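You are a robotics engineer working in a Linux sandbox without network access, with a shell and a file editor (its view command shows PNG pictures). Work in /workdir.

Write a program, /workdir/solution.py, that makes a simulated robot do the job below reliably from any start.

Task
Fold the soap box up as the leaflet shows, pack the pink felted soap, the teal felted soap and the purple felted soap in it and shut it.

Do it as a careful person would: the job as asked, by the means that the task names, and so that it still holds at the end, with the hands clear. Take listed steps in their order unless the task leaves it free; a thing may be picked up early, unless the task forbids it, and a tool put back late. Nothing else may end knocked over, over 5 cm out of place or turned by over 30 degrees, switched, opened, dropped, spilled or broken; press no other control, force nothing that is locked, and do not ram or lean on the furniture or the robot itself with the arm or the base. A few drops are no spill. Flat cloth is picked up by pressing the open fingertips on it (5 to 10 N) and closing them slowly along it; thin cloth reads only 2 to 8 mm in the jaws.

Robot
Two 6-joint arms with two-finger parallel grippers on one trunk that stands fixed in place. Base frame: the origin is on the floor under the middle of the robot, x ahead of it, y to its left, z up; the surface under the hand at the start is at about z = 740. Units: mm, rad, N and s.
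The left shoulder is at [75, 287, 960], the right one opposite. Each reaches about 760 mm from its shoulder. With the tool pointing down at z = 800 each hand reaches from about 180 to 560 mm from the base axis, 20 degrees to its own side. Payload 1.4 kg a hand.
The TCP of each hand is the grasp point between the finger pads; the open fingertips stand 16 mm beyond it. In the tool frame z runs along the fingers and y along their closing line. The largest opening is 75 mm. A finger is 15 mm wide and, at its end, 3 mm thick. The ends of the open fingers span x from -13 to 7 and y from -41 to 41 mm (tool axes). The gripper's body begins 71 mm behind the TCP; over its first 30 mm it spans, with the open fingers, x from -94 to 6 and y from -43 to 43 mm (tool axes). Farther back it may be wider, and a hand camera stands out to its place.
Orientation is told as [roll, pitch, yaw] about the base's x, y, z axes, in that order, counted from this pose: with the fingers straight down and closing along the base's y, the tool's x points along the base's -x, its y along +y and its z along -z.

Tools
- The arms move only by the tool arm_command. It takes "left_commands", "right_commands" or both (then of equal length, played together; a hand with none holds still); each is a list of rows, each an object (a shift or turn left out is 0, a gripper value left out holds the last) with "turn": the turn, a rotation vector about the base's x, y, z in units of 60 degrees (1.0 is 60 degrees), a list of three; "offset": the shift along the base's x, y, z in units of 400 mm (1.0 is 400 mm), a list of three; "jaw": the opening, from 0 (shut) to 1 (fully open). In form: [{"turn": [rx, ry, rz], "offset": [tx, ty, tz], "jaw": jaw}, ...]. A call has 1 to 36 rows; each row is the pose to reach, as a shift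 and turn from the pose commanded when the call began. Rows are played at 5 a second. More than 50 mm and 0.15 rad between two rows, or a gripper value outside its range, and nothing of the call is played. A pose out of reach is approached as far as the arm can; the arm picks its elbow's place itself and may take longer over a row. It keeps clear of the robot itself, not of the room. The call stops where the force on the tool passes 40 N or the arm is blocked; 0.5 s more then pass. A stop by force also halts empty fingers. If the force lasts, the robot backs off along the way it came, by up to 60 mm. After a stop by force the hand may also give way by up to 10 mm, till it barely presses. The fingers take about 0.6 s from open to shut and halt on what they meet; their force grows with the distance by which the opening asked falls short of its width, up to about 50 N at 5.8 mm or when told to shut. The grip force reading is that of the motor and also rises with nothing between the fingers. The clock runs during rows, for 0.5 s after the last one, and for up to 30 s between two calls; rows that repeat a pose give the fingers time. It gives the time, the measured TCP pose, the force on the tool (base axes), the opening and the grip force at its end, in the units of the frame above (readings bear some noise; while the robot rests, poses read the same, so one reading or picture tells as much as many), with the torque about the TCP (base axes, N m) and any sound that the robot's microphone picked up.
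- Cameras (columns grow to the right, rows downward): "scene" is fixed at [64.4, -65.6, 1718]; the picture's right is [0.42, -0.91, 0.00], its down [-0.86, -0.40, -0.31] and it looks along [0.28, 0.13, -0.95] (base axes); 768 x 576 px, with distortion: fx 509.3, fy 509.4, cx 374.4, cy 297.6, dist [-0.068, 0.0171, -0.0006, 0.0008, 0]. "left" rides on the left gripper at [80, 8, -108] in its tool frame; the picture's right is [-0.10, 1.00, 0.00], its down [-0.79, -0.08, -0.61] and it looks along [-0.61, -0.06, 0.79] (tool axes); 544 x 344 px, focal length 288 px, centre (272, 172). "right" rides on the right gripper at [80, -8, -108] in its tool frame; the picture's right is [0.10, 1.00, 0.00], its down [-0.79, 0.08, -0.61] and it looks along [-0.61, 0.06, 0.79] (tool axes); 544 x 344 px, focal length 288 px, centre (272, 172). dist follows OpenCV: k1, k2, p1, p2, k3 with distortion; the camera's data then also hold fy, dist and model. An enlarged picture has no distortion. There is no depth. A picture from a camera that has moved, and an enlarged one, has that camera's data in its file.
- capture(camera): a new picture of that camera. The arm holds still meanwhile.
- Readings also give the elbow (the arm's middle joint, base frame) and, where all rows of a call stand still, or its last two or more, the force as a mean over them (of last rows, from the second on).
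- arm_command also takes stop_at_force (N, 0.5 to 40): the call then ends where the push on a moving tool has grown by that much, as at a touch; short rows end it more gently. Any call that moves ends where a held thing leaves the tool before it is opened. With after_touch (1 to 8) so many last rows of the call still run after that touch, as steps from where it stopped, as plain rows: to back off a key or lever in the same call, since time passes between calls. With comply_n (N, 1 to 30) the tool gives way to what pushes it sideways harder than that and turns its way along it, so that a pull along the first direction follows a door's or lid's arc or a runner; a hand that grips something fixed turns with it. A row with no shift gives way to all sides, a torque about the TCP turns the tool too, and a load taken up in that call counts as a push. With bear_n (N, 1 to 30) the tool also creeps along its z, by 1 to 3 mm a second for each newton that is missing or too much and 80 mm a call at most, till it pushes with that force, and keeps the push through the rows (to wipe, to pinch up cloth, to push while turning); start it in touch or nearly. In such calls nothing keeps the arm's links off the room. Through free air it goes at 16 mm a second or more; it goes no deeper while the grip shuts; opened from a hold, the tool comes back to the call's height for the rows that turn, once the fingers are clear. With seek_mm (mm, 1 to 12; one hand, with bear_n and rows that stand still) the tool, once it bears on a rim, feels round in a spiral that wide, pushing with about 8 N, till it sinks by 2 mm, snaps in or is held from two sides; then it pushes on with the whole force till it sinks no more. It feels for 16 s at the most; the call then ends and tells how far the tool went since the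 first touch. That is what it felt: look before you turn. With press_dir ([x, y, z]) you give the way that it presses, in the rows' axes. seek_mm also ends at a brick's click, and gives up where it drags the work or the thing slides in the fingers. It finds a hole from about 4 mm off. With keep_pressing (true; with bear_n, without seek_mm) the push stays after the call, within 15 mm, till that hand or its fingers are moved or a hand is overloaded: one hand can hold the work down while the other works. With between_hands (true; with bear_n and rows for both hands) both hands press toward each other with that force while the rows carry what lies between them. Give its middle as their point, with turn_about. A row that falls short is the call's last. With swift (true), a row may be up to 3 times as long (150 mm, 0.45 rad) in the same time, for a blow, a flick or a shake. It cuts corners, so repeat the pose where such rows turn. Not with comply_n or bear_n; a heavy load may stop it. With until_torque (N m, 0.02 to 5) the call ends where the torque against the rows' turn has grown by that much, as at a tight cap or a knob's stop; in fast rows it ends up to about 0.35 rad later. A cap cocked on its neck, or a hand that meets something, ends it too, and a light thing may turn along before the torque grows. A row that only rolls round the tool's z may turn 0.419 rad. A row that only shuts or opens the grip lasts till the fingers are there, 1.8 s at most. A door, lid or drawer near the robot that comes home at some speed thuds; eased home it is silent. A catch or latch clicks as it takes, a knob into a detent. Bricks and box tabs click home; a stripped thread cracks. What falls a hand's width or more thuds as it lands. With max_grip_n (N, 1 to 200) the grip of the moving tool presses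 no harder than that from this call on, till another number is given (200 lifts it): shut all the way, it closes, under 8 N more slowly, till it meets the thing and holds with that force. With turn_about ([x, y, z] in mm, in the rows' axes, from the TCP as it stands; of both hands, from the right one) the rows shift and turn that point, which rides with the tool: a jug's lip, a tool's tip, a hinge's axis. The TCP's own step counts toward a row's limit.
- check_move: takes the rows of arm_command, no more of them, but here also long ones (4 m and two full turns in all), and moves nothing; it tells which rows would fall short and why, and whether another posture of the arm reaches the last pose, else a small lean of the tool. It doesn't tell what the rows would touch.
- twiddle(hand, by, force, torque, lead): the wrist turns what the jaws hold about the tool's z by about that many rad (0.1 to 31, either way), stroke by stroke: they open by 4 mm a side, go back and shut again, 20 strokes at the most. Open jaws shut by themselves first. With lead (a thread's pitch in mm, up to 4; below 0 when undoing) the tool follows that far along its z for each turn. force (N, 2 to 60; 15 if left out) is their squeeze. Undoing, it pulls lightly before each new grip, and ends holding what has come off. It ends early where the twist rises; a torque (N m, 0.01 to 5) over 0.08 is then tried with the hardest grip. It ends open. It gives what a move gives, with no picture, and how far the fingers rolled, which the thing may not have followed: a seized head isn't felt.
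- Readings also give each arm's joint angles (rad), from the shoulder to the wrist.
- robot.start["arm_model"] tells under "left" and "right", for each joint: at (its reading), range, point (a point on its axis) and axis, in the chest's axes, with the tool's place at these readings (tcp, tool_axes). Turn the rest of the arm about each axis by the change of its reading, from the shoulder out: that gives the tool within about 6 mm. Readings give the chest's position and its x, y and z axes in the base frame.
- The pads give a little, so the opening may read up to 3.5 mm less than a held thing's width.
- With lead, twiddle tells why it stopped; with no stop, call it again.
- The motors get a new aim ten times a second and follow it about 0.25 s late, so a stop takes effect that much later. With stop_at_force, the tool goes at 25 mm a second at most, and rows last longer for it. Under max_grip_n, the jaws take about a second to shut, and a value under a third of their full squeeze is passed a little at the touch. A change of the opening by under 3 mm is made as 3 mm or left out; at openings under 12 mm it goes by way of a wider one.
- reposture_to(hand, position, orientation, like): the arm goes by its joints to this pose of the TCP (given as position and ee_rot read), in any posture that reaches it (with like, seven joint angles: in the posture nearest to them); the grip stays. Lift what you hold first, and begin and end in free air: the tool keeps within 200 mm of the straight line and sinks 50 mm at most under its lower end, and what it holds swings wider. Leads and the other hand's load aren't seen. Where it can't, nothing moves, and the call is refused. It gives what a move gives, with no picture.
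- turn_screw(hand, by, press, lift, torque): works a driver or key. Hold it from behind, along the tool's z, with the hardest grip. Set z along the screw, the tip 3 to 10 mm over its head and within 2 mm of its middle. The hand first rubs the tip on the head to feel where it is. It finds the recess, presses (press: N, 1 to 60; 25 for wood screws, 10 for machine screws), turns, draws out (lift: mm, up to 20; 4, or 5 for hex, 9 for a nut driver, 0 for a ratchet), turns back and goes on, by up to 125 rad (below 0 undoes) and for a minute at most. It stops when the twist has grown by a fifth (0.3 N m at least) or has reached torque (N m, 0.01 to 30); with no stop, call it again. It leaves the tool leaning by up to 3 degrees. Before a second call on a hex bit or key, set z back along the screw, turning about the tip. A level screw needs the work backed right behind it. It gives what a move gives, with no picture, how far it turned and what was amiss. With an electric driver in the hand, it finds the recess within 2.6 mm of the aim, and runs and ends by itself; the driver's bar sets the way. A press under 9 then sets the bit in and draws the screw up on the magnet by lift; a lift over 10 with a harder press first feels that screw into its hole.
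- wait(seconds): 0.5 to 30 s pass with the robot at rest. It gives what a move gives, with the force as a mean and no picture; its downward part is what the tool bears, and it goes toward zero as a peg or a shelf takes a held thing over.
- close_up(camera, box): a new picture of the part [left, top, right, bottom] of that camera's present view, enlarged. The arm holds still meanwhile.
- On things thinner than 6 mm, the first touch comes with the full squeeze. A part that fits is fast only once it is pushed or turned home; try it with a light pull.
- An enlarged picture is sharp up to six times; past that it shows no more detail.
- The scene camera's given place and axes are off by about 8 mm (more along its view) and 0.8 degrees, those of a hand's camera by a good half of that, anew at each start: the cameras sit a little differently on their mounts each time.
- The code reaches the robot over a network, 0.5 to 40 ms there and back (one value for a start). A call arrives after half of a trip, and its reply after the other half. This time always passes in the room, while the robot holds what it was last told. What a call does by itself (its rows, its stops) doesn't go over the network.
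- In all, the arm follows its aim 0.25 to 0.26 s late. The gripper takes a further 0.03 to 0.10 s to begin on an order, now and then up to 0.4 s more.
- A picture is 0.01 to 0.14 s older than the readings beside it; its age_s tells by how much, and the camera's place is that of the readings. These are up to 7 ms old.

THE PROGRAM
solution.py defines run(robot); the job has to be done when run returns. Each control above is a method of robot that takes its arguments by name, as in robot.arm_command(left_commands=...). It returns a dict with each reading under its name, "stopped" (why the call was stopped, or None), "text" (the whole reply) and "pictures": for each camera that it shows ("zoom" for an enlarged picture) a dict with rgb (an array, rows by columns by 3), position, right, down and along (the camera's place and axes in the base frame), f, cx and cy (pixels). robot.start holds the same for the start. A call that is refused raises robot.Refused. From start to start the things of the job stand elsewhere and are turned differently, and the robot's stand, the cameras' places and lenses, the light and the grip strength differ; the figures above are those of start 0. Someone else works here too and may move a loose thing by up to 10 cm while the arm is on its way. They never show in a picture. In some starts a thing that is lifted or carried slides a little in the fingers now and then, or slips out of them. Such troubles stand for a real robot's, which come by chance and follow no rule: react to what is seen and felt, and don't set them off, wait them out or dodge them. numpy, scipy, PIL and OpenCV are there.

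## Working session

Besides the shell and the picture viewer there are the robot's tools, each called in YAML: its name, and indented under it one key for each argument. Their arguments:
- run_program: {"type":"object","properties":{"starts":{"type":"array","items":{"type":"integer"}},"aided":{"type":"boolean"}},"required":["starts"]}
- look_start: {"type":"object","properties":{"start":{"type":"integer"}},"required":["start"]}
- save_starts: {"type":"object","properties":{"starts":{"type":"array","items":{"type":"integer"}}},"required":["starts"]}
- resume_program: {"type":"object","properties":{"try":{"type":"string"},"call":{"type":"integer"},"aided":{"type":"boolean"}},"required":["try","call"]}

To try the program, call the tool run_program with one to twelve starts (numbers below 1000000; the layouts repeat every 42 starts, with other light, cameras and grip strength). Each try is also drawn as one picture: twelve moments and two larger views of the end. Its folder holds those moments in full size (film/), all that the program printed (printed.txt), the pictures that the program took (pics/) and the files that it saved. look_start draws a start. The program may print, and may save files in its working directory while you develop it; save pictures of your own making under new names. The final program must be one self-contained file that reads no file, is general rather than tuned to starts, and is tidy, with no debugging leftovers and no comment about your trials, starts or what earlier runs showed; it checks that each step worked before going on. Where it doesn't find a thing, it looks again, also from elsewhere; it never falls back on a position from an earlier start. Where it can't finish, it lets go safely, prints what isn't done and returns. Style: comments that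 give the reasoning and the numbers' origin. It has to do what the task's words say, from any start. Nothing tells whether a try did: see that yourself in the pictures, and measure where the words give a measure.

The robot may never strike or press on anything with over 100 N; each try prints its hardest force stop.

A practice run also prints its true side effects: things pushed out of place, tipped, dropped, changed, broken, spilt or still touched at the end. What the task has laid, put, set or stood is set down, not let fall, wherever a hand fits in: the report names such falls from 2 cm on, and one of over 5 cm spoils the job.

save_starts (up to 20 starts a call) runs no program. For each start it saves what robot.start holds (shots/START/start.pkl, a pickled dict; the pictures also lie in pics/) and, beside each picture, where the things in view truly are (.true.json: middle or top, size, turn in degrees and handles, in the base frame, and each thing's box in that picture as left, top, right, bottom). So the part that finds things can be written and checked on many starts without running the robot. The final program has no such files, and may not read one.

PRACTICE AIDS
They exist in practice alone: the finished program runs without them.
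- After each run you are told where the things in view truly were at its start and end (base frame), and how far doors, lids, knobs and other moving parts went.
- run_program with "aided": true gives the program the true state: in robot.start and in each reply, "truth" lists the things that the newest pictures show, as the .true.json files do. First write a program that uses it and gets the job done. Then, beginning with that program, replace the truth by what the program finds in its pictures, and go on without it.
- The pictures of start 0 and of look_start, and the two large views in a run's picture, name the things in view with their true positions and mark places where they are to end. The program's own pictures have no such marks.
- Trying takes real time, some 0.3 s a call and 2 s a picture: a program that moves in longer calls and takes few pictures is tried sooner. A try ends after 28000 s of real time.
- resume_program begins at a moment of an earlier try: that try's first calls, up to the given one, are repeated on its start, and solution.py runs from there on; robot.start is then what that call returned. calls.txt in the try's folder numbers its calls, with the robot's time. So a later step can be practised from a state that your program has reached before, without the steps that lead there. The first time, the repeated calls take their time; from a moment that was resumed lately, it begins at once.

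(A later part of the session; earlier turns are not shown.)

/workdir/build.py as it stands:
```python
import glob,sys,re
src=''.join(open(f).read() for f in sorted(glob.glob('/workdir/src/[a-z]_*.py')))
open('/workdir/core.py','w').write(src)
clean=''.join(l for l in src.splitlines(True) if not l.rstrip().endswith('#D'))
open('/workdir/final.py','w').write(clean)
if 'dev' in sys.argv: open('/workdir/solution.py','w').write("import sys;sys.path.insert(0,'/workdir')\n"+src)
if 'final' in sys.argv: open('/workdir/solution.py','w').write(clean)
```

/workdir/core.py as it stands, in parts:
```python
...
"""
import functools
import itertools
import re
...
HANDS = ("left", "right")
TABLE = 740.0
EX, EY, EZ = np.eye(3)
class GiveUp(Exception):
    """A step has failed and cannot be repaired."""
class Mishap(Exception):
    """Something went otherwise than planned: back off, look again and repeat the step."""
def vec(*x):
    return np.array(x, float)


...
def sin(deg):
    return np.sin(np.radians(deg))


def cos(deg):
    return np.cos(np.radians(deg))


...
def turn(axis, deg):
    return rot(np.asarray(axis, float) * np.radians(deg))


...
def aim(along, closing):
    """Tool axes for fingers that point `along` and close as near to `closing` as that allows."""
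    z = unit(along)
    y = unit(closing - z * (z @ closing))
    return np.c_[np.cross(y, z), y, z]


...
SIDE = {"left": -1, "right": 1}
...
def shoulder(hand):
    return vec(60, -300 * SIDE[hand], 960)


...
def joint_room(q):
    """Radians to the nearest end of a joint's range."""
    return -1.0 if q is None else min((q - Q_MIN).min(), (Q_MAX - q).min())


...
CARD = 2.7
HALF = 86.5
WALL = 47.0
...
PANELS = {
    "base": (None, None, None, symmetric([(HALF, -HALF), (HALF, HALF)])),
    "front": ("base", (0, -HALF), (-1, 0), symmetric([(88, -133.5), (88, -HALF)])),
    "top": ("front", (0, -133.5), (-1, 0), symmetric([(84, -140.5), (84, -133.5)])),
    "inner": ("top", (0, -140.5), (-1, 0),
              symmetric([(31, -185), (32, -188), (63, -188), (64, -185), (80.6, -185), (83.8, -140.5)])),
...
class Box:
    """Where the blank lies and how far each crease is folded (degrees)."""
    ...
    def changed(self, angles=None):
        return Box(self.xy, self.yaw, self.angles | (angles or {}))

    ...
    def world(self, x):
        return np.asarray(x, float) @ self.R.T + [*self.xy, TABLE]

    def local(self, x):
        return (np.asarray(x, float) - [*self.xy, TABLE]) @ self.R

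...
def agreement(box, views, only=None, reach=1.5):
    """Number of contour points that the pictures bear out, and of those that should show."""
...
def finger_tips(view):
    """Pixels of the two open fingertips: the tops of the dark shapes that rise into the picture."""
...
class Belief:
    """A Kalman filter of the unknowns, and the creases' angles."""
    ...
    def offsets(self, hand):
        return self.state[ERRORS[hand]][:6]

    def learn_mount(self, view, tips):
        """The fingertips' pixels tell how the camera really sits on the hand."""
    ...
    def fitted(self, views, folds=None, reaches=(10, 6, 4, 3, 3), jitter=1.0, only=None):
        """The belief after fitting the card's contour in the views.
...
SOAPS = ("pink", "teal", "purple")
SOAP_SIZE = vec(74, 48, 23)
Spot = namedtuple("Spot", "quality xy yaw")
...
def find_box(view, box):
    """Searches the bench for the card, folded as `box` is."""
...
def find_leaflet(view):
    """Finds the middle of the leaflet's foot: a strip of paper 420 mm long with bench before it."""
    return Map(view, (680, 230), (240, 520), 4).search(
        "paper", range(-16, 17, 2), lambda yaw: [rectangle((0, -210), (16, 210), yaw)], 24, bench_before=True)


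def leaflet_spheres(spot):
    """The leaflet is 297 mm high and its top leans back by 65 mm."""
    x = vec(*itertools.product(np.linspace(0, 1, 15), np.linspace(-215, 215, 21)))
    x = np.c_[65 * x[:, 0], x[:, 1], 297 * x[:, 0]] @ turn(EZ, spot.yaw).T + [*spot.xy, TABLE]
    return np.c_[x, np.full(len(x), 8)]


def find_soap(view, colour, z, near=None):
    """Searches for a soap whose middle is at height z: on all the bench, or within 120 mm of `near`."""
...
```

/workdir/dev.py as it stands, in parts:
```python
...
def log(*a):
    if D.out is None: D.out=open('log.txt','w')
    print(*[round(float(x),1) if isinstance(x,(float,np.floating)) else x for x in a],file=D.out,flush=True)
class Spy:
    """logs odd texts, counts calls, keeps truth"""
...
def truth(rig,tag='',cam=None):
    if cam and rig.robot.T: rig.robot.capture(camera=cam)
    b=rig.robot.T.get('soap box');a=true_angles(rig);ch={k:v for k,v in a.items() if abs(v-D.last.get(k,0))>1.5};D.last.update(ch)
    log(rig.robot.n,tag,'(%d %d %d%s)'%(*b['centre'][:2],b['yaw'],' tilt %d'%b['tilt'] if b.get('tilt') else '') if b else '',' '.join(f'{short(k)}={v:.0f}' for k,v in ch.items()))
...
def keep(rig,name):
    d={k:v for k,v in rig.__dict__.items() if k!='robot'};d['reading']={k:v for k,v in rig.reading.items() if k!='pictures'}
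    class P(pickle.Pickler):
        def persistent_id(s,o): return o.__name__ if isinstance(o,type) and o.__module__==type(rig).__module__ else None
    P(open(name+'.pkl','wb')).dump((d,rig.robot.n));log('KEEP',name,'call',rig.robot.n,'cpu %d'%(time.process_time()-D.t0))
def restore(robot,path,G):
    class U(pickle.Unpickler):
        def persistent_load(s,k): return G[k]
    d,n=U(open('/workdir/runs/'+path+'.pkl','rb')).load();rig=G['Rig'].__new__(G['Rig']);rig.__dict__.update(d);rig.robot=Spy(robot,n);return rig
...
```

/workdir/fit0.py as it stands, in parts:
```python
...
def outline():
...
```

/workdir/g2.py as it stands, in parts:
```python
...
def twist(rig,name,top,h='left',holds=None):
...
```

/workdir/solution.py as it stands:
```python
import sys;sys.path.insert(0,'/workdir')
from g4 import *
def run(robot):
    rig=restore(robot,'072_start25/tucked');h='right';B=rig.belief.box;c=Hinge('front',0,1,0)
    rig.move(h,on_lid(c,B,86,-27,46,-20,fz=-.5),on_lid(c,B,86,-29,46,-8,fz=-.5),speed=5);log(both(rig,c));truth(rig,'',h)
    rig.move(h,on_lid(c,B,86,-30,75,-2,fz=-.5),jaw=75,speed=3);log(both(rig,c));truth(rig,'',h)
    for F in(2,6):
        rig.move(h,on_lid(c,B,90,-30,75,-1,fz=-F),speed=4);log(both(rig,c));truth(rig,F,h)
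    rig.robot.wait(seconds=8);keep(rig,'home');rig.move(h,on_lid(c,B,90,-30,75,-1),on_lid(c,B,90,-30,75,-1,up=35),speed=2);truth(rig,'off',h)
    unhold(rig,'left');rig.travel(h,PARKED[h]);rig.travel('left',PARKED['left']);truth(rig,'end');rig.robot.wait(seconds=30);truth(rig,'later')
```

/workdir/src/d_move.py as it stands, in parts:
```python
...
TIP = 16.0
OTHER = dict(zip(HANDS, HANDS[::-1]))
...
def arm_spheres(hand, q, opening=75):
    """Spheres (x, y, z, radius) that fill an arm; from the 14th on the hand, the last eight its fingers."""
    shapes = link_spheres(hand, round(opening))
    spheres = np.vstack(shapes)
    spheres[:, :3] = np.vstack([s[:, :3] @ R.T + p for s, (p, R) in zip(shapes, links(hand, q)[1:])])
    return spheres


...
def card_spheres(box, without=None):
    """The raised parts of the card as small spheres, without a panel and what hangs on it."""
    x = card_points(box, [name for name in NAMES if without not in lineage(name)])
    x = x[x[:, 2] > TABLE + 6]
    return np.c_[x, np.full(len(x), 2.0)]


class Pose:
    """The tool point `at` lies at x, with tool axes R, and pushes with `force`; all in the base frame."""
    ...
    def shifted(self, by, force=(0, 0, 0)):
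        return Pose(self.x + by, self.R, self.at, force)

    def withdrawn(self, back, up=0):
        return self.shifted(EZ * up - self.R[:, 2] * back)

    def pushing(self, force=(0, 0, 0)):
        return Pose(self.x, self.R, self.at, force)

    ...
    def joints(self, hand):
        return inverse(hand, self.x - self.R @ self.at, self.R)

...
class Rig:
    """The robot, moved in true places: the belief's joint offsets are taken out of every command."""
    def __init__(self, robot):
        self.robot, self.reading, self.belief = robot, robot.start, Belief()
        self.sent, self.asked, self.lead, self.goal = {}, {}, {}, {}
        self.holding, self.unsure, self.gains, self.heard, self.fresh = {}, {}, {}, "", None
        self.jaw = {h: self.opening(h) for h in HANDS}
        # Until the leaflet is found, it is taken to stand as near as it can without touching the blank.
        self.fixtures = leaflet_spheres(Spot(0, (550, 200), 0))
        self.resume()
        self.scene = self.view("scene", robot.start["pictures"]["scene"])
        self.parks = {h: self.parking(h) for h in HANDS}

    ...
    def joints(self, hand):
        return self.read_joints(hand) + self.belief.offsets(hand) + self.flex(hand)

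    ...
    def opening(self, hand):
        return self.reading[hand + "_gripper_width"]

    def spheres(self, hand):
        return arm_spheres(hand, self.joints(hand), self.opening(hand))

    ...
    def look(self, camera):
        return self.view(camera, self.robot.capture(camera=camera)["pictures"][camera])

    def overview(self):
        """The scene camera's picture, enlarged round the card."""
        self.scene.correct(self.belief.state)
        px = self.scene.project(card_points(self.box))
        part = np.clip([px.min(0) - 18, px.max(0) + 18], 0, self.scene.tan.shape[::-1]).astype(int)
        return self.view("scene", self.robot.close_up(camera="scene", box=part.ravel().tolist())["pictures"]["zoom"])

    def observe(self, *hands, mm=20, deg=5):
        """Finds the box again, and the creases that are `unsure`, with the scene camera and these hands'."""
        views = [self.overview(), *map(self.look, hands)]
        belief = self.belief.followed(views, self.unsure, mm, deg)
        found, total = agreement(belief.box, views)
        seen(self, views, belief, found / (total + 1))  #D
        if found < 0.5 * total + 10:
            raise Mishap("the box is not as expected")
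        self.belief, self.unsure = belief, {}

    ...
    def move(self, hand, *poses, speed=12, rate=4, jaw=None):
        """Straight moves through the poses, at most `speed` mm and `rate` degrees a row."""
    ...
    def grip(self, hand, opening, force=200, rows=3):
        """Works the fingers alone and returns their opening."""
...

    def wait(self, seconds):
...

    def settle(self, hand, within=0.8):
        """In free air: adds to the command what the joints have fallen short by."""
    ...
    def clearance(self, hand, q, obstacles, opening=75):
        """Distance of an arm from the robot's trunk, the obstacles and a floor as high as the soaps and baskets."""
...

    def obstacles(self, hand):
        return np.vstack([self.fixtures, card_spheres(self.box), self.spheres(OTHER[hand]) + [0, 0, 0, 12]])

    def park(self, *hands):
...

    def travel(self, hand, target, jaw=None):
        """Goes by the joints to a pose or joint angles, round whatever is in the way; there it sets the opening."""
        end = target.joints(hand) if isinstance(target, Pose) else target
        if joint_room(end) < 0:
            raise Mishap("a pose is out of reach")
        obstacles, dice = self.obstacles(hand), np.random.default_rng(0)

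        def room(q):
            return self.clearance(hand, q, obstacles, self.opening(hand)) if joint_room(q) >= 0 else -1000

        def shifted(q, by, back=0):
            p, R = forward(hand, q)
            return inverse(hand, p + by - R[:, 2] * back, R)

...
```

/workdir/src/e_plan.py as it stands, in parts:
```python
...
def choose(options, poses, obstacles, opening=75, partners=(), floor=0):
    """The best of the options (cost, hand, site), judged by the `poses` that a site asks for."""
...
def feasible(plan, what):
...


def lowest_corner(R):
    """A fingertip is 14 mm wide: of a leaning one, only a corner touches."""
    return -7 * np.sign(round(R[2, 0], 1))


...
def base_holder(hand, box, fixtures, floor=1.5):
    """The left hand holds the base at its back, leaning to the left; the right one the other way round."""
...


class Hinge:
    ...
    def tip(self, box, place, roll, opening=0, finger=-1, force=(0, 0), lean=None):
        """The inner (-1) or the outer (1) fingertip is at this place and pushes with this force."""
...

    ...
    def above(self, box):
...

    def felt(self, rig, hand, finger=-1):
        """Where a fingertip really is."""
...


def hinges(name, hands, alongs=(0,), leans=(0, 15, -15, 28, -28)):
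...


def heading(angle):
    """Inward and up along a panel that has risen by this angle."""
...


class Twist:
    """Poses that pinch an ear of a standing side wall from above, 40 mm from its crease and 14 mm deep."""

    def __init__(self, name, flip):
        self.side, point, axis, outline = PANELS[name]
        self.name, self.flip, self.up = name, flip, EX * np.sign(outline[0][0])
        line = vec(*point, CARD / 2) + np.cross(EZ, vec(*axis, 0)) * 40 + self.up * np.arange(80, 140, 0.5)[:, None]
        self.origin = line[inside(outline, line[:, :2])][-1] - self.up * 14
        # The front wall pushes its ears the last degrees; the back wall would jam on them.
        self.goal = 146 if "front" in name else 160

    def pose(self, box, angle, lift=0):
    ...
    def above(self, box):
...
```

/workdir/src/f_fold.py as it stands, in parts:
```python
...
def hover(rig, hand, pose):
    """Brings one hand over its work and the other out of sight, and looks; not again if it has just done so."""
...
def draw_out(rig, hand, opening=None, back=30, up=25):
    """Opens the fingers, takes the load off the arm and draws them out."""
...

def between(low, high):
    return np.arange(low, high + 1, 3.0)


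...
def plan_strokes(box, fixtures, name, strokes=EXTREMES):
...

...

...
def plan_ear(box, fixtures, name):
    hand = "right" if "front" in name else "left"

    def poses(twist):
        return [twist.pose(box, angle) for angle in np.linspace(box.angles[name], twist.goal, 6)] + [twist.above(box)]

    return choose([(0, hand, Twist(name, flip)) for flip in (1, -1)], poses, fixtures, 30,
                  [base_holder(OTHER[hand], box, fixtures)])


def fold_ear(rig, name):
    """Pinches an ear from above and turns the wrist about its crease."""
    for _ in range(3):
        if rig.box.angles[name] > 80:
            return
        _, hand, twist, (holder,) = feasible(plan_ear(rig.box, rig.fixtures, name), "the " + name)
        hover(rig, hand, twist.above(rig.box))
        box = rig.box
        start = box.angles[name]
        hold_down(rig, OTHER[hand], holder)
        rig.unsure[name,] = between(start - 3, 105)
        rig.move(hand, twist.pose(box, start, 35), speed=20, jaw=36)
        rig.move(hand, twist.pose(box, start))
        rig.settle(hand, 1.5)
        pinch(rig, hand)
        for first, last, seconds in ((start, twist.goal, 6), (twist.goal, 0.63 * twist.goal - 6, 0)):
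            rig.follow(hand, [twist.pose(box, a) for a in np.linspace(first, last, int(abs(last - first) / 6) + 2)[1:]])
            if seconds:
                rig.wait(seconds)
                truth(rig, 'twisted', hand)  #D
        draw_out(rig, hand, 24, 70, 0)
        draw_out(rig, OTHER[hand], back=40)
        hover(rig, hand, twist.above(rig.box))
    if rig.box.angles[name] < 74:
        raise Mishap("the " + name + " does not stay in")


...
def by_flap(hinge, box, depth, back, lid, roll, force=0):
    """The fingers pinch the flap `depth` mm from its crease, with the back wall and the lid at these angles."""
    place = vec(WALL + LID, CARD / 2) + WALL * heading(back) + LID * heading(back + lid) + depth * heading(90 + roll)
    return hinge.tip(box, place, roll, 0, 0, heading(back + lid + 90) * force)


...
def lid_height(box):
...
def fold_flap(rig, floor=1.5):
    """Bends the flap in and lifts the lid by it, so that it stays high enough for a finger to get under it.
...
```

```bash
cd /workdir && cat > src/g_pack.py <<'EOF'


# ---------------------------------------------------------------- packing

# Places (u, v, yaw) that leave room for the fingers between the soaps, and for wings and flap round them.
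SEATS = [(35, -26, 90), (-35, -26, 90), (0, 49, 0)]
# A soap's middle when it lies on the tray or in the box.
SOAP_Z = TABLE + 15


class Grasp:
    """Poses across a soap's short side. The hand leans along the soap; the fingers may roll a little across it."""

    def __init__(self, flip, lean, rolls, turned):
        self.flip, self.lean, self.rolls, self.turned = flip, lean, rolls, turned

    def pose(self, xy, yaw, roll, up):
        R = turn(EZ, yaw) @ turn(EX, roll) @ turn(EY, self.lean) @ aim(-EZ, EY * self.flip)
        return Pose([*xy, SOAP_Z + up], R, (0, 0, 10))

    def take(self, spot, up=0):
        return self.pose(spot.xy, spot.yaw, self.rolls[0], up)

    def put(self, box, seat, up=0):
        return self.pose(box.world([*seat[:2], 0])[:2], box.yaw + seat[2] + self.turned, self.rolls[1], up)


def plan_grasp(box, fixtures, spot, seat):
    def poses(grasp):
        return [grasp.put(box, seat), grasp.put(box, seat, 80)] + ([grasp.take(spot), grasp.take(spot, 80)] if spot else [])

    options = [(abs(lean) / 6 + (abs(a) + abs(b)) / 3 + 4 * (hand == "left"), hand, Grasp(flip, lean, (a, b), turned))
               for hand, flip, lean, a, b, turned in itertools.product(
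                   HANDS, (1, -1), (0, 12, -12, 24, -24, 34, -34), (0, 8, -8), (0, 8, -8), (0, 180))]
    # The baskets on the bench are 50 mm high.
    return choose(options, poses, np.vstack([fixtures, card_spheres(box)]), 62, floor=48)


def locate_soap(rig, colour):
    """Looks for a soap with the scene camera, then with the hands' cameras over the bench."""
    rig.park()
    spot = find_soap(rig.look("scene"), colour, SOAP_Z)
    places = [(x, y) for y in (-200, -380, 0, 250) for x in (330, 560)]
    while spot.quality < 0.42 and places:
        x, y = places.pop(0)
        hand = HANDS[y <= 0]
        poses = viewpoints(rig, hand, vec(x, y, TABLE))
        if poses:
            rig.travel(hand, poses[len(poses) // 2])
            spot = find_soap(rig.look(hand), colour, SOAP_Z)
    if spot.quality < 0.42:
        raise Mishap("the " + colour + " soap is not to be seen")
    return spot


def look_at_soap(rig, hand, colour, spot, z=SOAP_Z):
    """The soap as the hand's camera has it, with the yaw that is nearest to the expected one."""
    found = find_soap(rig.look(hand), colour, z, spot.xy)
    found = found._replace(yaw=spot.yaw + (found.yaw - spot.yaw + 90) % 180 - 90)
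    log('  soap', colour, found.quality * 100, found.xy, found.yaw, 'expected', spot.xy, spot.yaw, [(t['centre'], t['yaw']) for n, t in rig.robot.new.items() if colour in n])  #D
    return found


def draw_nearer(rig, colour, spot):
    """A soap beyond the reach of a grasp is slid along the tray by two fingertips on its top."""
    way = turn(EZ, spot.yaw) @ EY
    way *= np.sign(way[:2] @ (spot.xy - shoulder("right")[:2]))

    def poses(site, at=spot):
        R = aim(way * sin(site[0]) - EZ * cos(site[0]), np.cross(EZ, way) * site[1])
        top = Pose([*at.xy, SOAP_Z + 13], R, (lowest_corner(R), 0, TIP))
        # Felt slides on wood at 0.4 of the press.
        return [top.shifted(EZ * 50), top.shifted(EZ * 6), top, top.pushing(-EZ * 6),
                *(top.shifted(-way * mm, -EZ * 6 - way * 2.4) for mm in (10, 75))]

    options = [(tilt / 10, "right", (tilt, flip)) for tilt in (20, 30, 40, 50, 58) for flip in (1, -1)]
    site = feasible(choose(options, poses, rig.fixtures, 30), "the " + colour + " soap").site
    rig.travel("right", poses(site)[0], jaw=75)
    found = look_at_soap(rig, "right", colour, spot)
    if found.quality < 0.35 or np.linalg.norm(found.xy - spot.xy) > 30:
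        return
    _, near, *steps = poses(site, found)
    rig.move("right", near, jaw=30)
    rig.settle("right", 1.5)
    rig.move("right", *steps, speed=6)
    draw_out(rig, "right", back=0, up=45)


def set_down(rig, hand, pose):
    rig.move(hand, pose.shifted(EZ * 10))
    rig.settle(hand, 1.5)
    rig.move(hand, pose.shifted(-EZ), speed=6)
    rig.grip(hand, 57)
    rig.move(hand, pose.shifted(EZ * 80), speed=15)


def move_soap(rig, colour, spot, seat):
    """Takes a soap to its seat; returns whether it is seen to lie there."""
    plan = plan_grasp(rig.box, rig.fixtures, spot, seat)
    if plan.margin < 0 and spot.xy[0] > 500:
        return draw_nearer(rig, colour, spot)
    _, hand, grasp, _ = feasible(plan, "the " + colour + " soap")
    rig.park(OTHER[hand])
    rig.travel(hand, grasp.take(spot, 80), jaw=66)
    found = look_at_soap(rig, hand, colour, spot)
    if found.quality < 0.35 or np.linalg.norm(found.xy - spot.xy) > 35 or abs(found.yaw - spot.yaw) > 25:
        return False
    rig.move(hand, grasp.take(found, 30))
    rig.settle(hand, 1.5)
    rig.move(hand, grasp.take(found), speed=8)
    # Felt gives: at 20 N the soap reads 47 to 48 mm.
    if rig.pose(hand, (0, 0, 10)).x[2] > SOAP_Z + 7 or not 40 < rig.grip(hand, 0, 20, rows=6) < 56:
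        draw_out(rig, hand, 66, 0, 70)
        return False
    try:
        rig.move(hand, grasp.take(found, 80))
        rig.travel(hand, grasp.put(rig.box, seat, 80), carrying=True)
        if rig.opening(hand) < 35:
            raise Mishap("the " + colour + " soap has slipped")
        rig.observe(hand)
        # The soap may have slid along the fingers.
        pose, here = grasp.put(rig.box, seat), rig.pose(hand, (0, 0, 10)).x
        held = look_at_soap(rig, hand, colour, Spot(0, here[:2], rig.box.yaw + seat[2]), here[2])
        length = turn(EZ, rig.box.yaw + seat[2]) @ EX
        slid = np.clip((held.xy - here[:2]) @ length[:2], -25, 25) * (held.quality > 0.3)
        set_down(rig, hand, pose.shifted(-length * slid))
    except Mishap:
        if 35 < rig.opening(hand) and rig.jaw[hand] == 0:
            rig.travel(hand, grasp.take(found, 80), carrying=True)
            set_down(rig, hand, grasp.take(found))
        raise
    placed = look_at_soap(rig, hand, colour, Spot(0, pose.x[:2], rig.box.yaw + seat[2]))
    return placed.quality > 0.35 and np.linalg.norm(placed.xy - pose.x[:2]) < 13


def pack(rig):
    """Nearest first, which clears the tray for sliding the farther ones; one that lies askew in the box before all."""
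    for _ in range(9):
        spots = {colour: locate_soap(rig, colour) for colour in SOAPS}
        in_box = {colour: abs(rig.box.local([*spot.xy, 0])[:2]).max() < 70 for colour, spot in spots.items()}
        rig.seated = {colour: seat for colour, seat in rig.seated.items() if in_box[colour]}
        loose = [colour for colour in SOAPS if colour not in rig.seated]
        if not loose:
            return
        colour = min(loose, key=lambda c: np.linalg.norm(spots[c].xy - shoulder("right")[:2]) - 1000 * in_box[c])
        seat = next(seat for seat in SEATS if seat not in rig.seated.values())
        if move_soap(rig, colour, spots[colour], seat):
            rig.seated[colour] = seat
    raise Mishap("the soaps will not go in")


# ---------------------------------------------------------------- shutting

LID_STATES = ([(back, lid) for back in between(0, 90) for lid in (back / 8, back / 2, back)]
              + [(90, lid) for lid in between(12, 90)])


def lever(hinge, box, angle, force=0):
    """The shut fingers are behind the lid, which has swung by this angle; first the back wall turns, then the lid."""
    reach = np.interp(angle, [125, 160], [140, 65])
    place = vec(0, CARD / 2) + WALL * heading(min(angle, 90)) + reach * heading(angle) + 2.5 * heading(angle - 90)
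    roll, lean = (np.interp(angle, [30, 90, 160], keys) for keys in ([-58, -40, -45], [-42, -28, -15]))
    return hinge.tip(box, place, roll, 0, 0, heading(angle + 90) * force * 140 / reach, lean + hinge.lean)


def behind(hinge, box, outside, up, press=0):
    """The shut fingers stand on the table this far behind the back wall, as a stop for the box."""
    return hinge.tip(box, (-outside, up), -18, 0, 0, (0, -press), hinge.lean - 10)


def on_lid(hinge, box, rise, back, roll, opening, force=(0, 0)):
    """One fingertip is on the lid, `back` mm behind the flap; the lid rises to the front by this angle."""
    place = vec(2 * HALF, WALL + CARD / 2) + (LID - back) * heading(rise) + CARD / 2 * heading(rise + 90)
    return hinge.tip(box, place, roll, opening, -1, force)


def tucking(hinge, box, rise, force=3):
    """The other finger lies flat on the flap and holds it at 110 degrees, so that its edge clears the front wall."""
    return on_lid(hinge, box, rise, 52, rise - 20, 50, -force * heading(rise))


def plan_lever(box, fixtures):
    def poses(hinge):
        return ([lever(hinge, box, 8).withdrawn(30), *(lever(hinge, box, a, 1.2) for a in (8, 30, 60, 90, 125, 160)),
                 behind(hinge, box, 6, 1.5, 12)])

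    return choose(hinges("back", ["left"], leans=(0, 10, -10, 20, -20, 32)), poses, fixtures, 0)


def plan_tuck(box, fixtures, back):
    def poses(hinge):
        return [on_lid(hinge, box, 20, 36, 0, 75).shifted(EZ * 50), tucking(hinge, box, 19), tucking(hinge, box, 9),
                on_lid(hinge, box, 0, 48, -1, 75, (0, -6))]

    other = [arm_spheres("left", pose.joints("left"), 0) for pose in (lever(back, box, 160), behind(back, box, 6, 1.5))]
    return choose(hinges("front", ["right"]), poses, np.vstack([fixtures, *other]), 70)


def swing_lid(rig, hinge):
    """Pushes the lid over until it is 20 degrees short of shut; the wings go inside the walls on the way."""
    box = rig.box
    start = max(box.angles["back"] + box.angles["lid"] - 8, 1)
    first = lever(hinge, box, start)
    rig.travel("left", first.withdrawn(30), jaw=0)
    rig.unsure = {BACK: LID_STATES}
    rig.move("left", first)
    rig.move("left", *(lever(hinge, box, a, 1.2) for a in np.linspace(start, 160, int((160 - start) / 5) + 2)[1:]), speed=15)
    rig.belief.angles |= {"back": 90, "lid": 70}


def tuck_flap(rig, hinge, back):
    """The right hand takes the lid over and leads the flap in; the left one keeps the box from sliding."""
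    box = rig.box
    rig.move("right", on_lid(hinge, box, 19, 36, 0, 75))
    rig.settle("right", 1.5)
    here = rig.pose("left")
    rig.move("left", here, here.shifted(box.R @ [0, 10, 20]), behind(back, box, 20, 75), behind(back, box, 14, 10), speed=15)
    rig.settle("left")
    rig.move("left", *(behind(back, box, 6, 1.5, press) for press in (0, 4, 12)), speed=4)
    truth(rig, f'stop {hinge.felt(rig, "right")} {hinge.felt(rig, "right", 1)}', 'right')  #D
    keep(rig, 'stop')  #D
    rig.move("right", tucking(hinge, box, 19), jaw=50, speed=4)
    truth(rig, f'in {hinge.felt(rig, "right")} {hinge.felt(rig, "right", 1)}', 'right')  #D
    rig.move("right", *(tucking(hinge, box, rise) for rise in (16, 13, 10, 8)), speed=4)
    truth(rig, f'down {hinge.felt(rig, "right")} {hinge.felt(rig, "right", 1)}', 'right')  #D
    rig.move("right", tucking(hinge, box, 8, 0), speed=6)
    rig.move("right", on_lid(hinge, box, 7, 48, -2, 75), jaw=75, speed=3)
    rig.move("right", *(on_lid(hinge, box, 0, 48, -1, 75, (0, -press)) for press in (2, 6)), speed=4)
    truth(rig, f'home {hinge.felt(rig, "right")} {hinge.felt(rig, "right", 1)}', 'right')  #D
    rig.wait(3)
    rest = on_lid(hinge, box, 0, 48, -1, 75)
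    rig.move("right", rest, rest.shifted(EZ * 35), speed=2)
    draw_out(rig, "left", back=40)


def is_shut(box):
    return box.angles["back"] > 84 and box.angles["back"] + box.angles["lid"] > 176


def shut(rig):
    for _ in range(4):
        if is_shut(rig.box):
            return
        if lid_height(rig.box) < 18:
            fold_flap(rig, SOAP_SIZE[2] + 2)
        back = feasible(plan_lever(rig.box, rig.fixtures), "the lid").site
        hinge = feasible(plan_tuck(rig.box, rig.fixtures, back), "the flap").site
        rig.park("right")
        swing_lid(rig, back)
        rig.travel("right", on_lid(hinge, rig.box, 20, 36, 0, 75).shifted(EZ * 50), jaw=75)
        rig.unsure = {("lid",): between(30, 80)}
        rig.observe("right")
        rig.unsure = {BACK: LID_STATES}
        if rig.box.angles["lid"] < 58:
            raise Mishap("the wings have caught on the walls")
        tuck_flap(rig, hinge, back)
        rig.belief.angles["flap"] = 85
        hover(rig, "right", on_lid(hinge, rig.box, 20, 0, 0, 75).shifted(EZ * 50))
    if not is_shut(rig.box):
        raise Mishap("the lid does not stay shut")
EOF
cat > src/h_run.py <<'EOF'


# ---------------------------------------------------------------- the job

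def locate_box(rig):
    """Searches all the bench for the box, with the arms out of the way."""
    rig.park()
    try:
        return rig.observe(mm=25)
    except Mishap:
        spot = find_box(rig.look("scene"), rig.box)
    log('find_box', *spot)  #D
    if spot.quality < 0.5:
        raise Mishap("the box is not to be seen")
    rig.belief.put(Box(spot.xy, spot.yaw, rig.box.angles))
    rig.observe(mm=30, deg=6)


def survey(rig):
    """Finds the blank and the leaflet, and calibrates each arm by three looks at the blank."""
    rig.belief = Belief()
    rig.park()
    view = rig.look("scene")
    leaflet, blank = find_leaflet(view), find_box(view, rig.box)
    log('survey', *leaflet, *blank)  #D
    if blank.quality < 0.5:
        raise Mishap("the blank is not to be seen")
    if leaflet.quality > 0.6:
        rig.fixtures = leaflet_spheres(leaflet)
    rig.belief.put(Box(blank.xy, blank.yaw))
    rig.observe(mm=30, deg=6)
    for hand in HANDS:
        poses = viewpoints(rig, hand, rig.box.world([0, 0, 0]))
        for share in (0.03, 0.5, 0.97):
            rig.travel(hand, poses[int(share * len(poses))], jaw=75)
            view = rig.look(hand)
            tips = finger_tips(view)
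            if share < 0.5 and tips is not None:
                rig.belief.learn_mount(view, tips)
            rig.belief = rig.belief.fitted([view], reaches=(24, 16, 10, 6, 4, 3, 3))
            found, total = agreement(rig.box, [view])
            log(' calibrate', hand, found, total, np.degrees(rig.belief.offsets(hand)), rig.box.xy)  #D
            if found < 0.55 * total:
                raise Mishap("the blank is not where it was")
        rig.park(hand)
    view = rig.overview()
    found, total = agreement(rig.box, [view])
    log(' check', found, total)  #D
    if found < 0.55 * total:
        raise Mishap("the blank has been moved")


def back_off(rig):
    """Lets go of the card and takes both hands out of the way, as far as that can be done."""
    rig.holding.clear()
    for hand in HANDS:
        if rig.pose(hand).x[2] < TABLE + 230:
            with contextlib.suppress(Mishap, rig.robot.Refused):
                rig.move(hand, rig.pose(hand))
                draw_out(rig, hand, min(rig.opening(hand) + 16, 75), 45, 20)
    for hand in HANDS * 2:
        with contextlib.suppress(Mishap, rig.robot.Refused):
            rig.park(hand)


def persist(rig, step, *arguments):
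    """Does a step; after a mishap it backs off, finds the box again and goes on from what it sees."""
    for attempt in range(5):
        try:
            if attempt and step is not survey:
                locate_box(rig)
            return step(rig, *arguments)
        except (Mishap, rig.robot.Refused) as mishap:
            reason = mishap
            log('MISHAP', rig.robot.n, str(mishap)[:200])  #D
            back_off(rig)
    raise GiveUp(reason)


STEPS = [("finding the blank", survey),
         *((f"the {side} side wall", fold_upright, side) for side in ("near", "far")),
         *((f"the {side} {end} ear", fold_ear, f"{side} {end} ear") for end in ("front", "back") for side in ("far", "near")),
         ("the front wall", fold_front),
         ("the back wall", fold_back),
         *((f"the {side} wing", fold_upright, side + " wing") for side in ("near", "far")),
         ("the flap", fold_flap),
         ("packing the soaps", pack),
         ("shutting the lid", shut)]


def run(robot):
    return dev_run(robot, globals())  #D
    rig = Rig(robot)
    for done, (_, *step) in enumerate(STEPS):
        try:
            persist(rig, *step)
        except GiveUp as reason:
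            print(f"Stopped because {reason}. Not done: {', '.join(name for name, *_ in STEPS[done:])}.")
            return
    back_off(rig)
    print("The box is folded, packed and shut.")
EOF
python3 - <<'EOF'
p='/workdir/src/a_geom.py';s=open(p).read()
s=s.replace("import functools\n","import contextlib\nimport functools\n");open(p,'w').write(s)
p='/workdir/src/d_move.py';s=open(p).read()
s=s.replace('''        self.holding, self.unsure, self.gains, self.heard, self.fresh = {}, {}, {}, "", None
''','''        self.holding, self.unsure, self.seated, self.gains, self.heard, self.fresh = {}, {}, {}, {}, "", None
''')
s=s.replace('''    def obstacles(self, hand):
        return np.vstack([self.fixtures, card_spheres(self.box), self.spheres(OTHER[hand]) + [0, 0, 0, 12]])
''','''    def obstacles(self, hand, carrying=False):
        """A soap stands out from the fingers, so with one the card counts as thicker."""
        return np.vstack([self.fixtures, card_spheres(self.box) + [0, 0, 0, 14 * carrying],
                          self.spheres(OTHER[hand]) + [0, 0, 0, 12]])
''')
s=s.replace("def travel(self, hand, target, jaw=None):","def travel(self, hand, target, jaw=None, carrying=False):")
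s=s.replace("obstacles, dice = self.obstacles(hand), np","obstacles, dice = self.obstacles(hand, carrying), np")
open(p,'w').write(s)
p='/workdir/src/e_plan.py';s=open(p).read()
s=s.replace('''def lowest_corner(R):''','''def viewpoints(rig, hand, target):
    """Poses that show a place to the hand's camera from 300 mm, in the order of the wrist's roll."""
    obstacles, found = rig.obstacles(hand), []
    for tilt, way, spin in np.random.default_rng(0).uniform(0, [40, 360, 360], (700, 3)):
        R = aim(vec(sin(tilt) * cos(way), sin(tilt) * sin(way), -cos(tilt)), vec(cos(spin), sin(spin), 0))
        sight = R @ [-0.61, 0, 0.79]
        pose = Pose(target - 300 * sight, R, (80, 0, -108))
        q = pose.joints(hand)
        if sight[2] < -0.75 and joint_room(q) > 0.15 and rig.clearance(hand, q, obstacles) > 40:
            found.append((q[5] * SIDE[hand], pose))
    return [pose for _, pose in sorted(found, key=lambda pair: pair[0])]


def lowest_corner(R):''')
open(p,'w').write(s)
EOF
cat >> dev.py <<'EOF'
def dev_run(robot,G):
    import json,os
    cfg=json.load(open('/workdir/cfg.json'));first=0
    if 'resume' in cfg:
        rig=restore(robot,cfg['resume'],G);first=cfg['step']
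        if 'code' in cfg: exec(open('/workdir/'+cfg['code']).read(),G|{'rig':rig})
    else: rig=G['Rig'](Spy(robot))
    for k,(name,*step) in enumerate(G['STEPS']):
        if k<first or k>cfg.get('last',99): continue
        log('STEP',k,name)
        try: G['persist'](rig,*step)
        except G['GiveUp'] as e: log('GIVEUP',e);return
        except Exception: log('CRASH',traceback.format_exc()[-900:]);return
        keep(rig,'s%d'%k)
    if 'last' not in cfg: G['back_off'](rig);rig.wait(5);truth(rig,'END','scene');log('DONE t',rig.reading['t'])
EOF
python3 build.py && cat > map1.py <<'EOF'
import sys,time
from core import *
A={}
def stage_boxes():
    a={};S=[]
    for n in('near','far'):
        S.append((n,dict(a),lambda b,f,n=n:plan_strokes(b,f,n)));a[n]=89
    for e in('front','back'):
        for s in('far','near'):
            n=f'{s} {e} ear';S.append((n,dict(a),lambda b,f,n=n:plan_ear(b,f,n)));a[n]=88
    S.append(('top',dict(a),lambda b,f:plan_strokes(b,f,'top',[prise])));a['top']=24
    S.append(('front',dict(a),plan_front));a|=dict(front=90,top=90,inner=90)
    S.append(('flap',dict(a),lambda b,f:plan_strokes(b,f,'flap',[prise])));a['flap']=25
    S.append(('back',dict(a),plan_back));a['flap']=48
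    for n in('near wing','far wing'):
        S.append((n,dict(a),lambda b,f,n=n:plan_strokes(b,f,n)));a[n]=90
    S.append(('lift',dict(a),plan_flap));a|=dict(flap=74,back=10,lid=5)
    S.append(('seats',dict(a),lambda b,f:min((plan_grasp(b,f,None,s) for s in SEATS),key=lambda p:p.margin)))
    S.append(('lever',dict(a),plan_lever))
    def tuck(b,f):
        p=plan_lever(b,f);return plan_tuck(b,f,p.site) if p.site else p
    S.append(('tuck',dict(a),tuck))
    return S
if __name__=='__main__':
  S=stage_boxes();print([s[0] for s in S])
  for x,y,yaw,lx in((388,188,-5,640),(305,120,0,560),(519,224,12,750),(384,-4,-4,620),(407,160,40,650),(400,130,0,650)):
    f=leaflet_spheres(Spot(0,(lx,y+100),0));o=[];T=[]
    for n,a,p in S:
        t=time.time();o.append(round(p(Box((x,y),yaw,a),f).margin));T.append(round(time.time()-t,1))
    print(x,y,yaw,o);print('    ',T)
EOF
python3 map1.py
```

```text
['near', 'far', 'far front ear', 'near front ear', 'far back ear', 'near back ear', 'top', 'front', 'flap', 'back', 'near wing', 'far wing', 'lift', 'seats', 'lever', 'tuck']
388 188 -5 [21, 21, -1000, -1000, 7, 3, 11, 1, 33, 14, 15, 21, 9, 19, 20, 38]
     [0.0, 0.0, 0.0, 0.0, 0.2, 0.2, 0.0, 0.2, 0.0, 0.2, 0.0, 0.0, 0.2, 0.0, 0.0, 0.0]
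305 120 0 [-35, 21, 16, -1000, -1, 2, -11, -2, 26, 14, -31, 21, 18, 11, 12, 24]
     [0.1, 0.0, 0.1, 0.0, 0.2, 0.2, 0.0, 0.2, 0.0, 0.2, 0.1, 0.0, 0.0, 0.0, 0.0, 0.0]
519 224 12 [-12, -1000, -1000, -1000, -1000, -13, 3, -1000, 24, 6, -1000, -1000, 6, 19, 20, -1000]
     [0.1, 0.0, 0.0, 0.0, 0.0, 0.1, 0.0, 0.0, 0.0, 0.1, 0.1, 0.0, 0.1, 0.0, 0.0, 0.0]
384 -4 -4 [23, 20, 22, -1000, 7, 2, 11, 13, 33, 14, 21, 21, 14, 19, 20, 39]
     [0.0, 0.0, 0.0, 0.0, 0.2, 0.2, 0.0, 0.2, 0.0, 0.2, 0.0, 0.0, 0.3, 0.0, 0.0, 0.0]
407 160 40 [21, 21, -1000, -1000, 7, -1000, 9, 16, -2, -1000, -12, 8, -1000, 12, -119, 39]
     [0.0, 0.0, 0.0, 0.0, 0.1, 0.0, 0.0, 0.0, 0.0, 0.0, 0.1, 0.1, 0.0, 0.0, 0.0, 0.0]
400 130 0 [21, 21, -1000, -1000, 7, 4, 11, 6, 33, 14, 21, 21, 14, 15, 20, 37]
     [0.0, 0.0, 0.0, 0.0, 0.2, 0.2, 0.0, 0.2, 0.0, 0.2, 0.0, 0.0, 0.2, 0.0, 0.0, 0.0]
```

```bash
cd /workdir && python3 - <<'EOF'
p='/workdir/src/e_plan.py';s=open(p).read()
s=s.replace('''    def __init__(self, name, flip):
        self.side, point, axis, outline = PANELS[name]
        self.name, self.flip, self.up = name, flip, EX * np.sign(outline[0][0])''','''    def __init__(self, name, flip, goal):
        self.side, point, axis, outline = PANELS[name]
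        self.name, self.flip, self.goal, self.up = name, flip, goal, EX * np.sign(outline[0][0])''')
s=s.replace('''        # The front wall pushes its ears the last degrees; the back wall would jam on them.
        self.goal = 146 if "front" in name else 160
''','')
open(p,'w').write(s)
p='/workdir/src/f_fold.py';s=open(p).read()
s=s.replace('''    hand = "right" if "front" in name else "left"

    def poses(twist):
        return [twist.pose(box, angle) for angle in np.linspace(box.angles[name], twist.goal, 6)] + [twist.above(box)]

    return choose([(0, hand, Twist(name, flip)) for flip in (1, -1)], poses, fixtures, 30,
                  [base_holder(OTHER[hand], box, fixtures)])
''','''    """Where the wrist's range ends too soon, a first turn goes part of the way."""
    # The front wall pushes its ears the last degrees; the back wall would jam on them.
    hand, goal = ("right", 146) if "front" in name else ("left", 160)

    def poses(twist):
        return [twist.pose(box, angle) for angle in np.linspace(box.angles[name], twist.goal, 6)] + [twist.above(box)]

    options = [(less and 9 + less / 10, hand, Twist(name, flip, goal - less)) for less in range(0, 100, 12)
               for flip in (1, -1) if not less or keeps(goal - less) > box.angles[name] + 12]
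    return choose(options, poses, fixtures, 30, [base_holder(OTHER[hand], box, fixtures)])
''')
s=s.replace("(twist.goal, 0.63 * twist.goal - 6, 0)","(twist.goal, keeps(twist.goal), 0)")
s=s.replace('''def between(low, high):''','''def keeps(angle):
    """The angle at which a crease stays after it was held at this one."""
    return 0.63 * angle - 6


def between(low, high):''')
open(p,'w').write(s)
EOF
python3 build.py && cat > map2.py <<'EOF'
import sys,time,pickle
from map1 import *
from multiprocessing import Pool
S=stage_boxes()
def one(k):
    x,y,yaw=k;f=leaflet_spheres(Spot(0,(x+260,y+100),0));o=[]
    for n,a,p in S:
        b=Box((x,y),yaw,a);r=p(b,f);m=r.margin
        if 'ear' in n and r.site and r.site.goal<(146 if 'front' in n else 160):
            r2=p(b.changed({n:keeps(r.site.goal)}),f);m=min(m,r2.margin) if r2.site and r2.site.goal>=(134 if 'front' in n else 148) else -99
        o.append(m)
    return k,o
if __name__=='__main__':
    K=[(x,y,yaw) for yaw in(-20,0,20) for x in(320,360,400,440,480) for y in(-20,40,100,160,220)]
    R=dict(Pool(2).map(one,K));pickle.dump(R,open('tmp/map2.pkl','wb'))
    print([s[0] for s in S])
    for k in K: print('%4d %4d %3d |'%k,' '.join('%3d'%max(m,-99) if m<6 else '  .' for m in R[k]))
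EOF
time OMP_NUM_THREADS=1 python3 map2.py
```

```text
multiprocessing.pool.RemoteTraceback: 
"""
Traceback (most recent call last):
  File "/workdir/map2.py", line 9, in one
    if 'ear' in n and r.site and r.site.goal<(146 if 'front' in n else 160):
                                 ^^^^^^^^^^^
AttributeError: 'Hinge' object has no attribute 'goal'
"""

The above exception was the direct cause of the following exception:

Traceback (most recent call last):
  File "/workdir/map2.py", line 15, in <module>
    R=dict(Pool(2).map(one,K));pickle.dump(R,open('tmp/map2.pkl','wb'))
           ~~~~~~~~~~~^^^^^^^
AttributeError: 'Hinge' object has no attribute 'goal'

real	0m1.361s
user	0m1.407s
sys	0m0.055s
```

```bash
cd /workdir && sed -i "s/if 'ear' in n and/if n.endswith(' ear') and/" map2.py && time OMP_NUM_THREADS=1 python3 map2.py
```

```text
['near', 'far', 'far front ear', 'near front ear', 'far back ear', 'near back ear', 'top', 'front', 'flap', 'back', 'near wing', 'far wing', 'lift', 'seats', 'lever', 'tuck']
 320  -20 -20 |   5   .   . -99  -1   1 -10   .   .   .   .   .   .   .   .   .
 320   40 -20 |   1   .   . -99   0   1 -10   .   .   .   .   .   .   .   .   .
 320  100 -20 |   4   .  -5 -99   3   0  -1   .   .   .   .   .   .   .   .   .
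 320  160 -20 |   4   .   3 -99   3  -1 -10   .   .   .   .   .   .   .   .   .
 320  220 -20 |   4   . -99 -99   3   1 -10  -7   .   .   .   .   .   .  -3 -99
 360  -20 -20 |   .   .   .   .   0   1  -7   .   .   .   .   .   .   .   .   .
 360   40 -20 |   .   .   .   .   .   1   4   .   .   .   .   .   .   .   .   .
 360  100 -20 |   .   .   .   .   .   1   2   .   .   .   .   .   .   .   .   .
 360  160 -20 |   .   . -99   .   .   1   1   .   .   .   .   .   .   .   .   .
 360  220 -20 |   .   . -99 -99   .   1   0  -1   .   .   .   .   .   .  -2 -99
 400  -20 -20 |   .   .   .   . -99   1   .   .   .   . -99 -99   .   .   .   .
 400   40 -20 |   .   .   .   . -99   3   .   .   .   .   4   4   .   .   .   .
 400  100 -20 |   .   .   .   .   .   1   .   .   .   .   .   .   .   .   .   .
 400  160 -20 |   .   . -99 -99   .   1   .   3   .   .   .   .   .   .   5   .
 400  220 -20 |   .   . -99 -99   .   5   .   5   .   .   .   .   .   .  -8 -99
 440  -20 -20 |   .   .   .   . -99   4   .   .   .   . -99 -99   .   .   .   .
 440   40 -20 |   .   .   3   . -99   .   .   .   .   . -99 -99   .   .   .   .
 440  100 -20 |   .   . -99   . -99   2   .   5   .   . -12 -99   .   .   .   .
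 440  160 -20 |   .  -1 -99 -99 -99   4   .   .   .   .   .   4   .   .   5   .
 440  220 -20 |   .   . -99 -99   .   5   .  -6   .   .   .   4   .   .  -8 -99
 480  -20 -20 |   .   . -99   . -99   .   .   .   .   . -99 -99   .   .   .   .
 480   40 -20 |   . -99 -99   . -99   .   2   .   .   . -99 -99   .   .   .   .
 480  100 -20 |   . -99 -99 -99 -99   4   .   .   .   . -99 -99   .   .   .   .
 480  160 -20 | -99 -99 -99 -99 -99   5   .   .   .   . -12 -99   .   .   5 -99
 480  220 -20 |   0 -99 -99 -99 -99   5   . -99 -99 -99 -99 -99 -99   .  -8 -99
 320  -20   0 | -24   .   .   1   3   0   1   0   .   . -15   .   0   .   .   .
 320   40   0 | -23   .   .   1   1   0   2   0   .   . -16   .   .   .   .   .
 320  100   0 | -20   .   .   0   4   1   3  -3   .   . -16   .   .   .   .   .
 320  160   0 | -20   . -99   0   4   1  -1  -1   .   . -16   .   .   .  -1   .
 320  220   0 | -20   . -99 -99   4   0 -10  -2   .   . -15   .   .   . -20   .
 360  -20   0 |   .   .   .   .   .   1   .  -1   .   .   .   .   .   .   .   .
 360   40   0 |   .   .   .   .   .   1   .   .   .   .   .   .   .   .   .   .
 360  100   0 |   .   . -99   .   .   1   .   .   .   .   .   .   .   .   .   .
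 360  160   0 |   .   . -99   .   .   1   .   .   .   .   .   .   .   .   .   .
 360  220   0 |   .   . -99 -99   .   3   .   .   .   .   .   .   .   .   .   4
 400  -20   0 |   .   .   .   4   .   1   .   .   .   .   .   .   .   .   .   .
 400   40   0 |   .   . -99   .   .   1   .   0   .   .   .   .   .   .   .   .
 400  100   0 |   .   . -99   .   .   4   .   5   .   .   .   .   .   .   .   .
 400  160   0 |   .   . -99 -99   .   3   .   .   .   .   .   .   .   .   .   .
 400  220   0 |   .   . -99 -99   .   5   .   1   .   .   .   .   .   .   . -99
 440  -20   0 |   .   4 -99   . -99   0   .   0   .   .   .   .   .   .   .   .
 440   40   0 |   .   . -99   . -99   1   .   .   .   .   .   .   .   .   .   .
 440  100   0 |   .   . -99   .   .   5   .   .   .   .   .   .   .   .   .   .
 440  160   0 |   .   . -99 -99   .   5   .   .   .   .   .   .   .   .   .   .
 440  220   0 |   .   . -99 -99   .   0   .   0   .   .   .   .   .   .   . -99
 480  -20   0 | -12 -99 -99   . -99   0   .   .   .   .  -2 -12   .   .   .   .
 480   40   0 |   0 -99 -99   . -99   3   .   .   .   . -12 -99   .   .   .   .
 480  100   0 |   1 -99 -99 -99 -99   5   2   .   .   . -99 -99   .   .   .   .
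 480  160   0 |   3 -99 -99 -99 -99   2   .   2   .   .  -4 -99   .   .   . -99
 480  220   0 |   2 -99 -99 -99 -99  -3   . -99   .   .  -1 -12   .   .   . -99
 320  -20  20 |   .   .   .   . -99 -99   .   .  -1 -99 -57   . -99   . -99   .
 320   40  20 |   5   .   .   .   . -99   .   .  -1 -99 -57   . -99   . -99   .
 320  100  20 |   5   . -99   .   . -99   .   .  -1 -99 -56   3 -99   . -99   .
 320  160  20 |   4   . -99   .   . -99   .   .  -1 -99 -56   4 -99   . -99   .
 320  220  20 |   4   . -99 -99   . -99   .   .  -1 -99 -57   4  -6   . -99   .
 360  -20  20 |   .   .   .   . -99   1   .   .   . -99 -17   . -99   . -63   .
 360   40  20 |   .   . -99   .   .  -2   .   .   . -10 -17   . -99   . -63   .
 360  100  20 |   .   . -99   .   . -99   .   .   . -10 -16   . -99   . -63   .
 360  160  20 |   .   . -99   3   .  -3   .   .   . -10 -17   . -10   . -63   .
 360  220  20 |   .   . -99 -99   .  -3   .   .   . -10 -18   . -10   . -63   .
 400  -20  20 |   .   . -99   .  -3   3   .   .   .  -1   .   . -99   . -23   .
 400   40  20 |   .   . -99   .   . -99   .   .   .   5   .   . -15   . -23   .
 400  100  20 |   .   . -99   .   . -99   .   .   .   3   .   .   3   . -23   .
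 400  160  20 |   .   . -99  -2   .  -3   .   .   .   .   4   .   5   . -23   .
 400  220  20 |   .   . -99 -99   .  -1   .   .   .   .   4   .   .   . -23 -99
 440  -20  20 |   .   . -99   .   4   1   .   0   .   .   .   . -99   .   .   .
 440   40  20 |   .   . -99   .   . -99   .   0   .   .   .   .   2   .   .   .
 440  100  20 |   .   . -99   .   . -99   3   0   .   .   .   .   .   .   .   .
 440  160  20 |   .   . -99 -99   .  -3   .   1   .   .   .   .   .   .   .   .
 440  220  20 |   .   . -99 -99   .  -3   .   1   .   .   .   .   .   .   . -99
 480  -20  20 |   .   . -99   . -99 -99   .   0   .   .   .   . -99   .   .   .
 480   40  20 |   .   . -99   . -99 -99   .   0   .   .   .   .  -4   .   .   .
 480  100  20 |   .   . -99 -99   . -99   2   0   .   .   .   .   .   .   .   .
 480  160  20 |   .   . -99 -99   .  -3   2   1   .   .   .   .   .   .   . -99
 480  220  20 |   .   . -99 -99   . -99   0 -99   .   .   .   .   .   .   . -99
real	0m56.276s
user	1m44.657s
sys	0m0.299s
```

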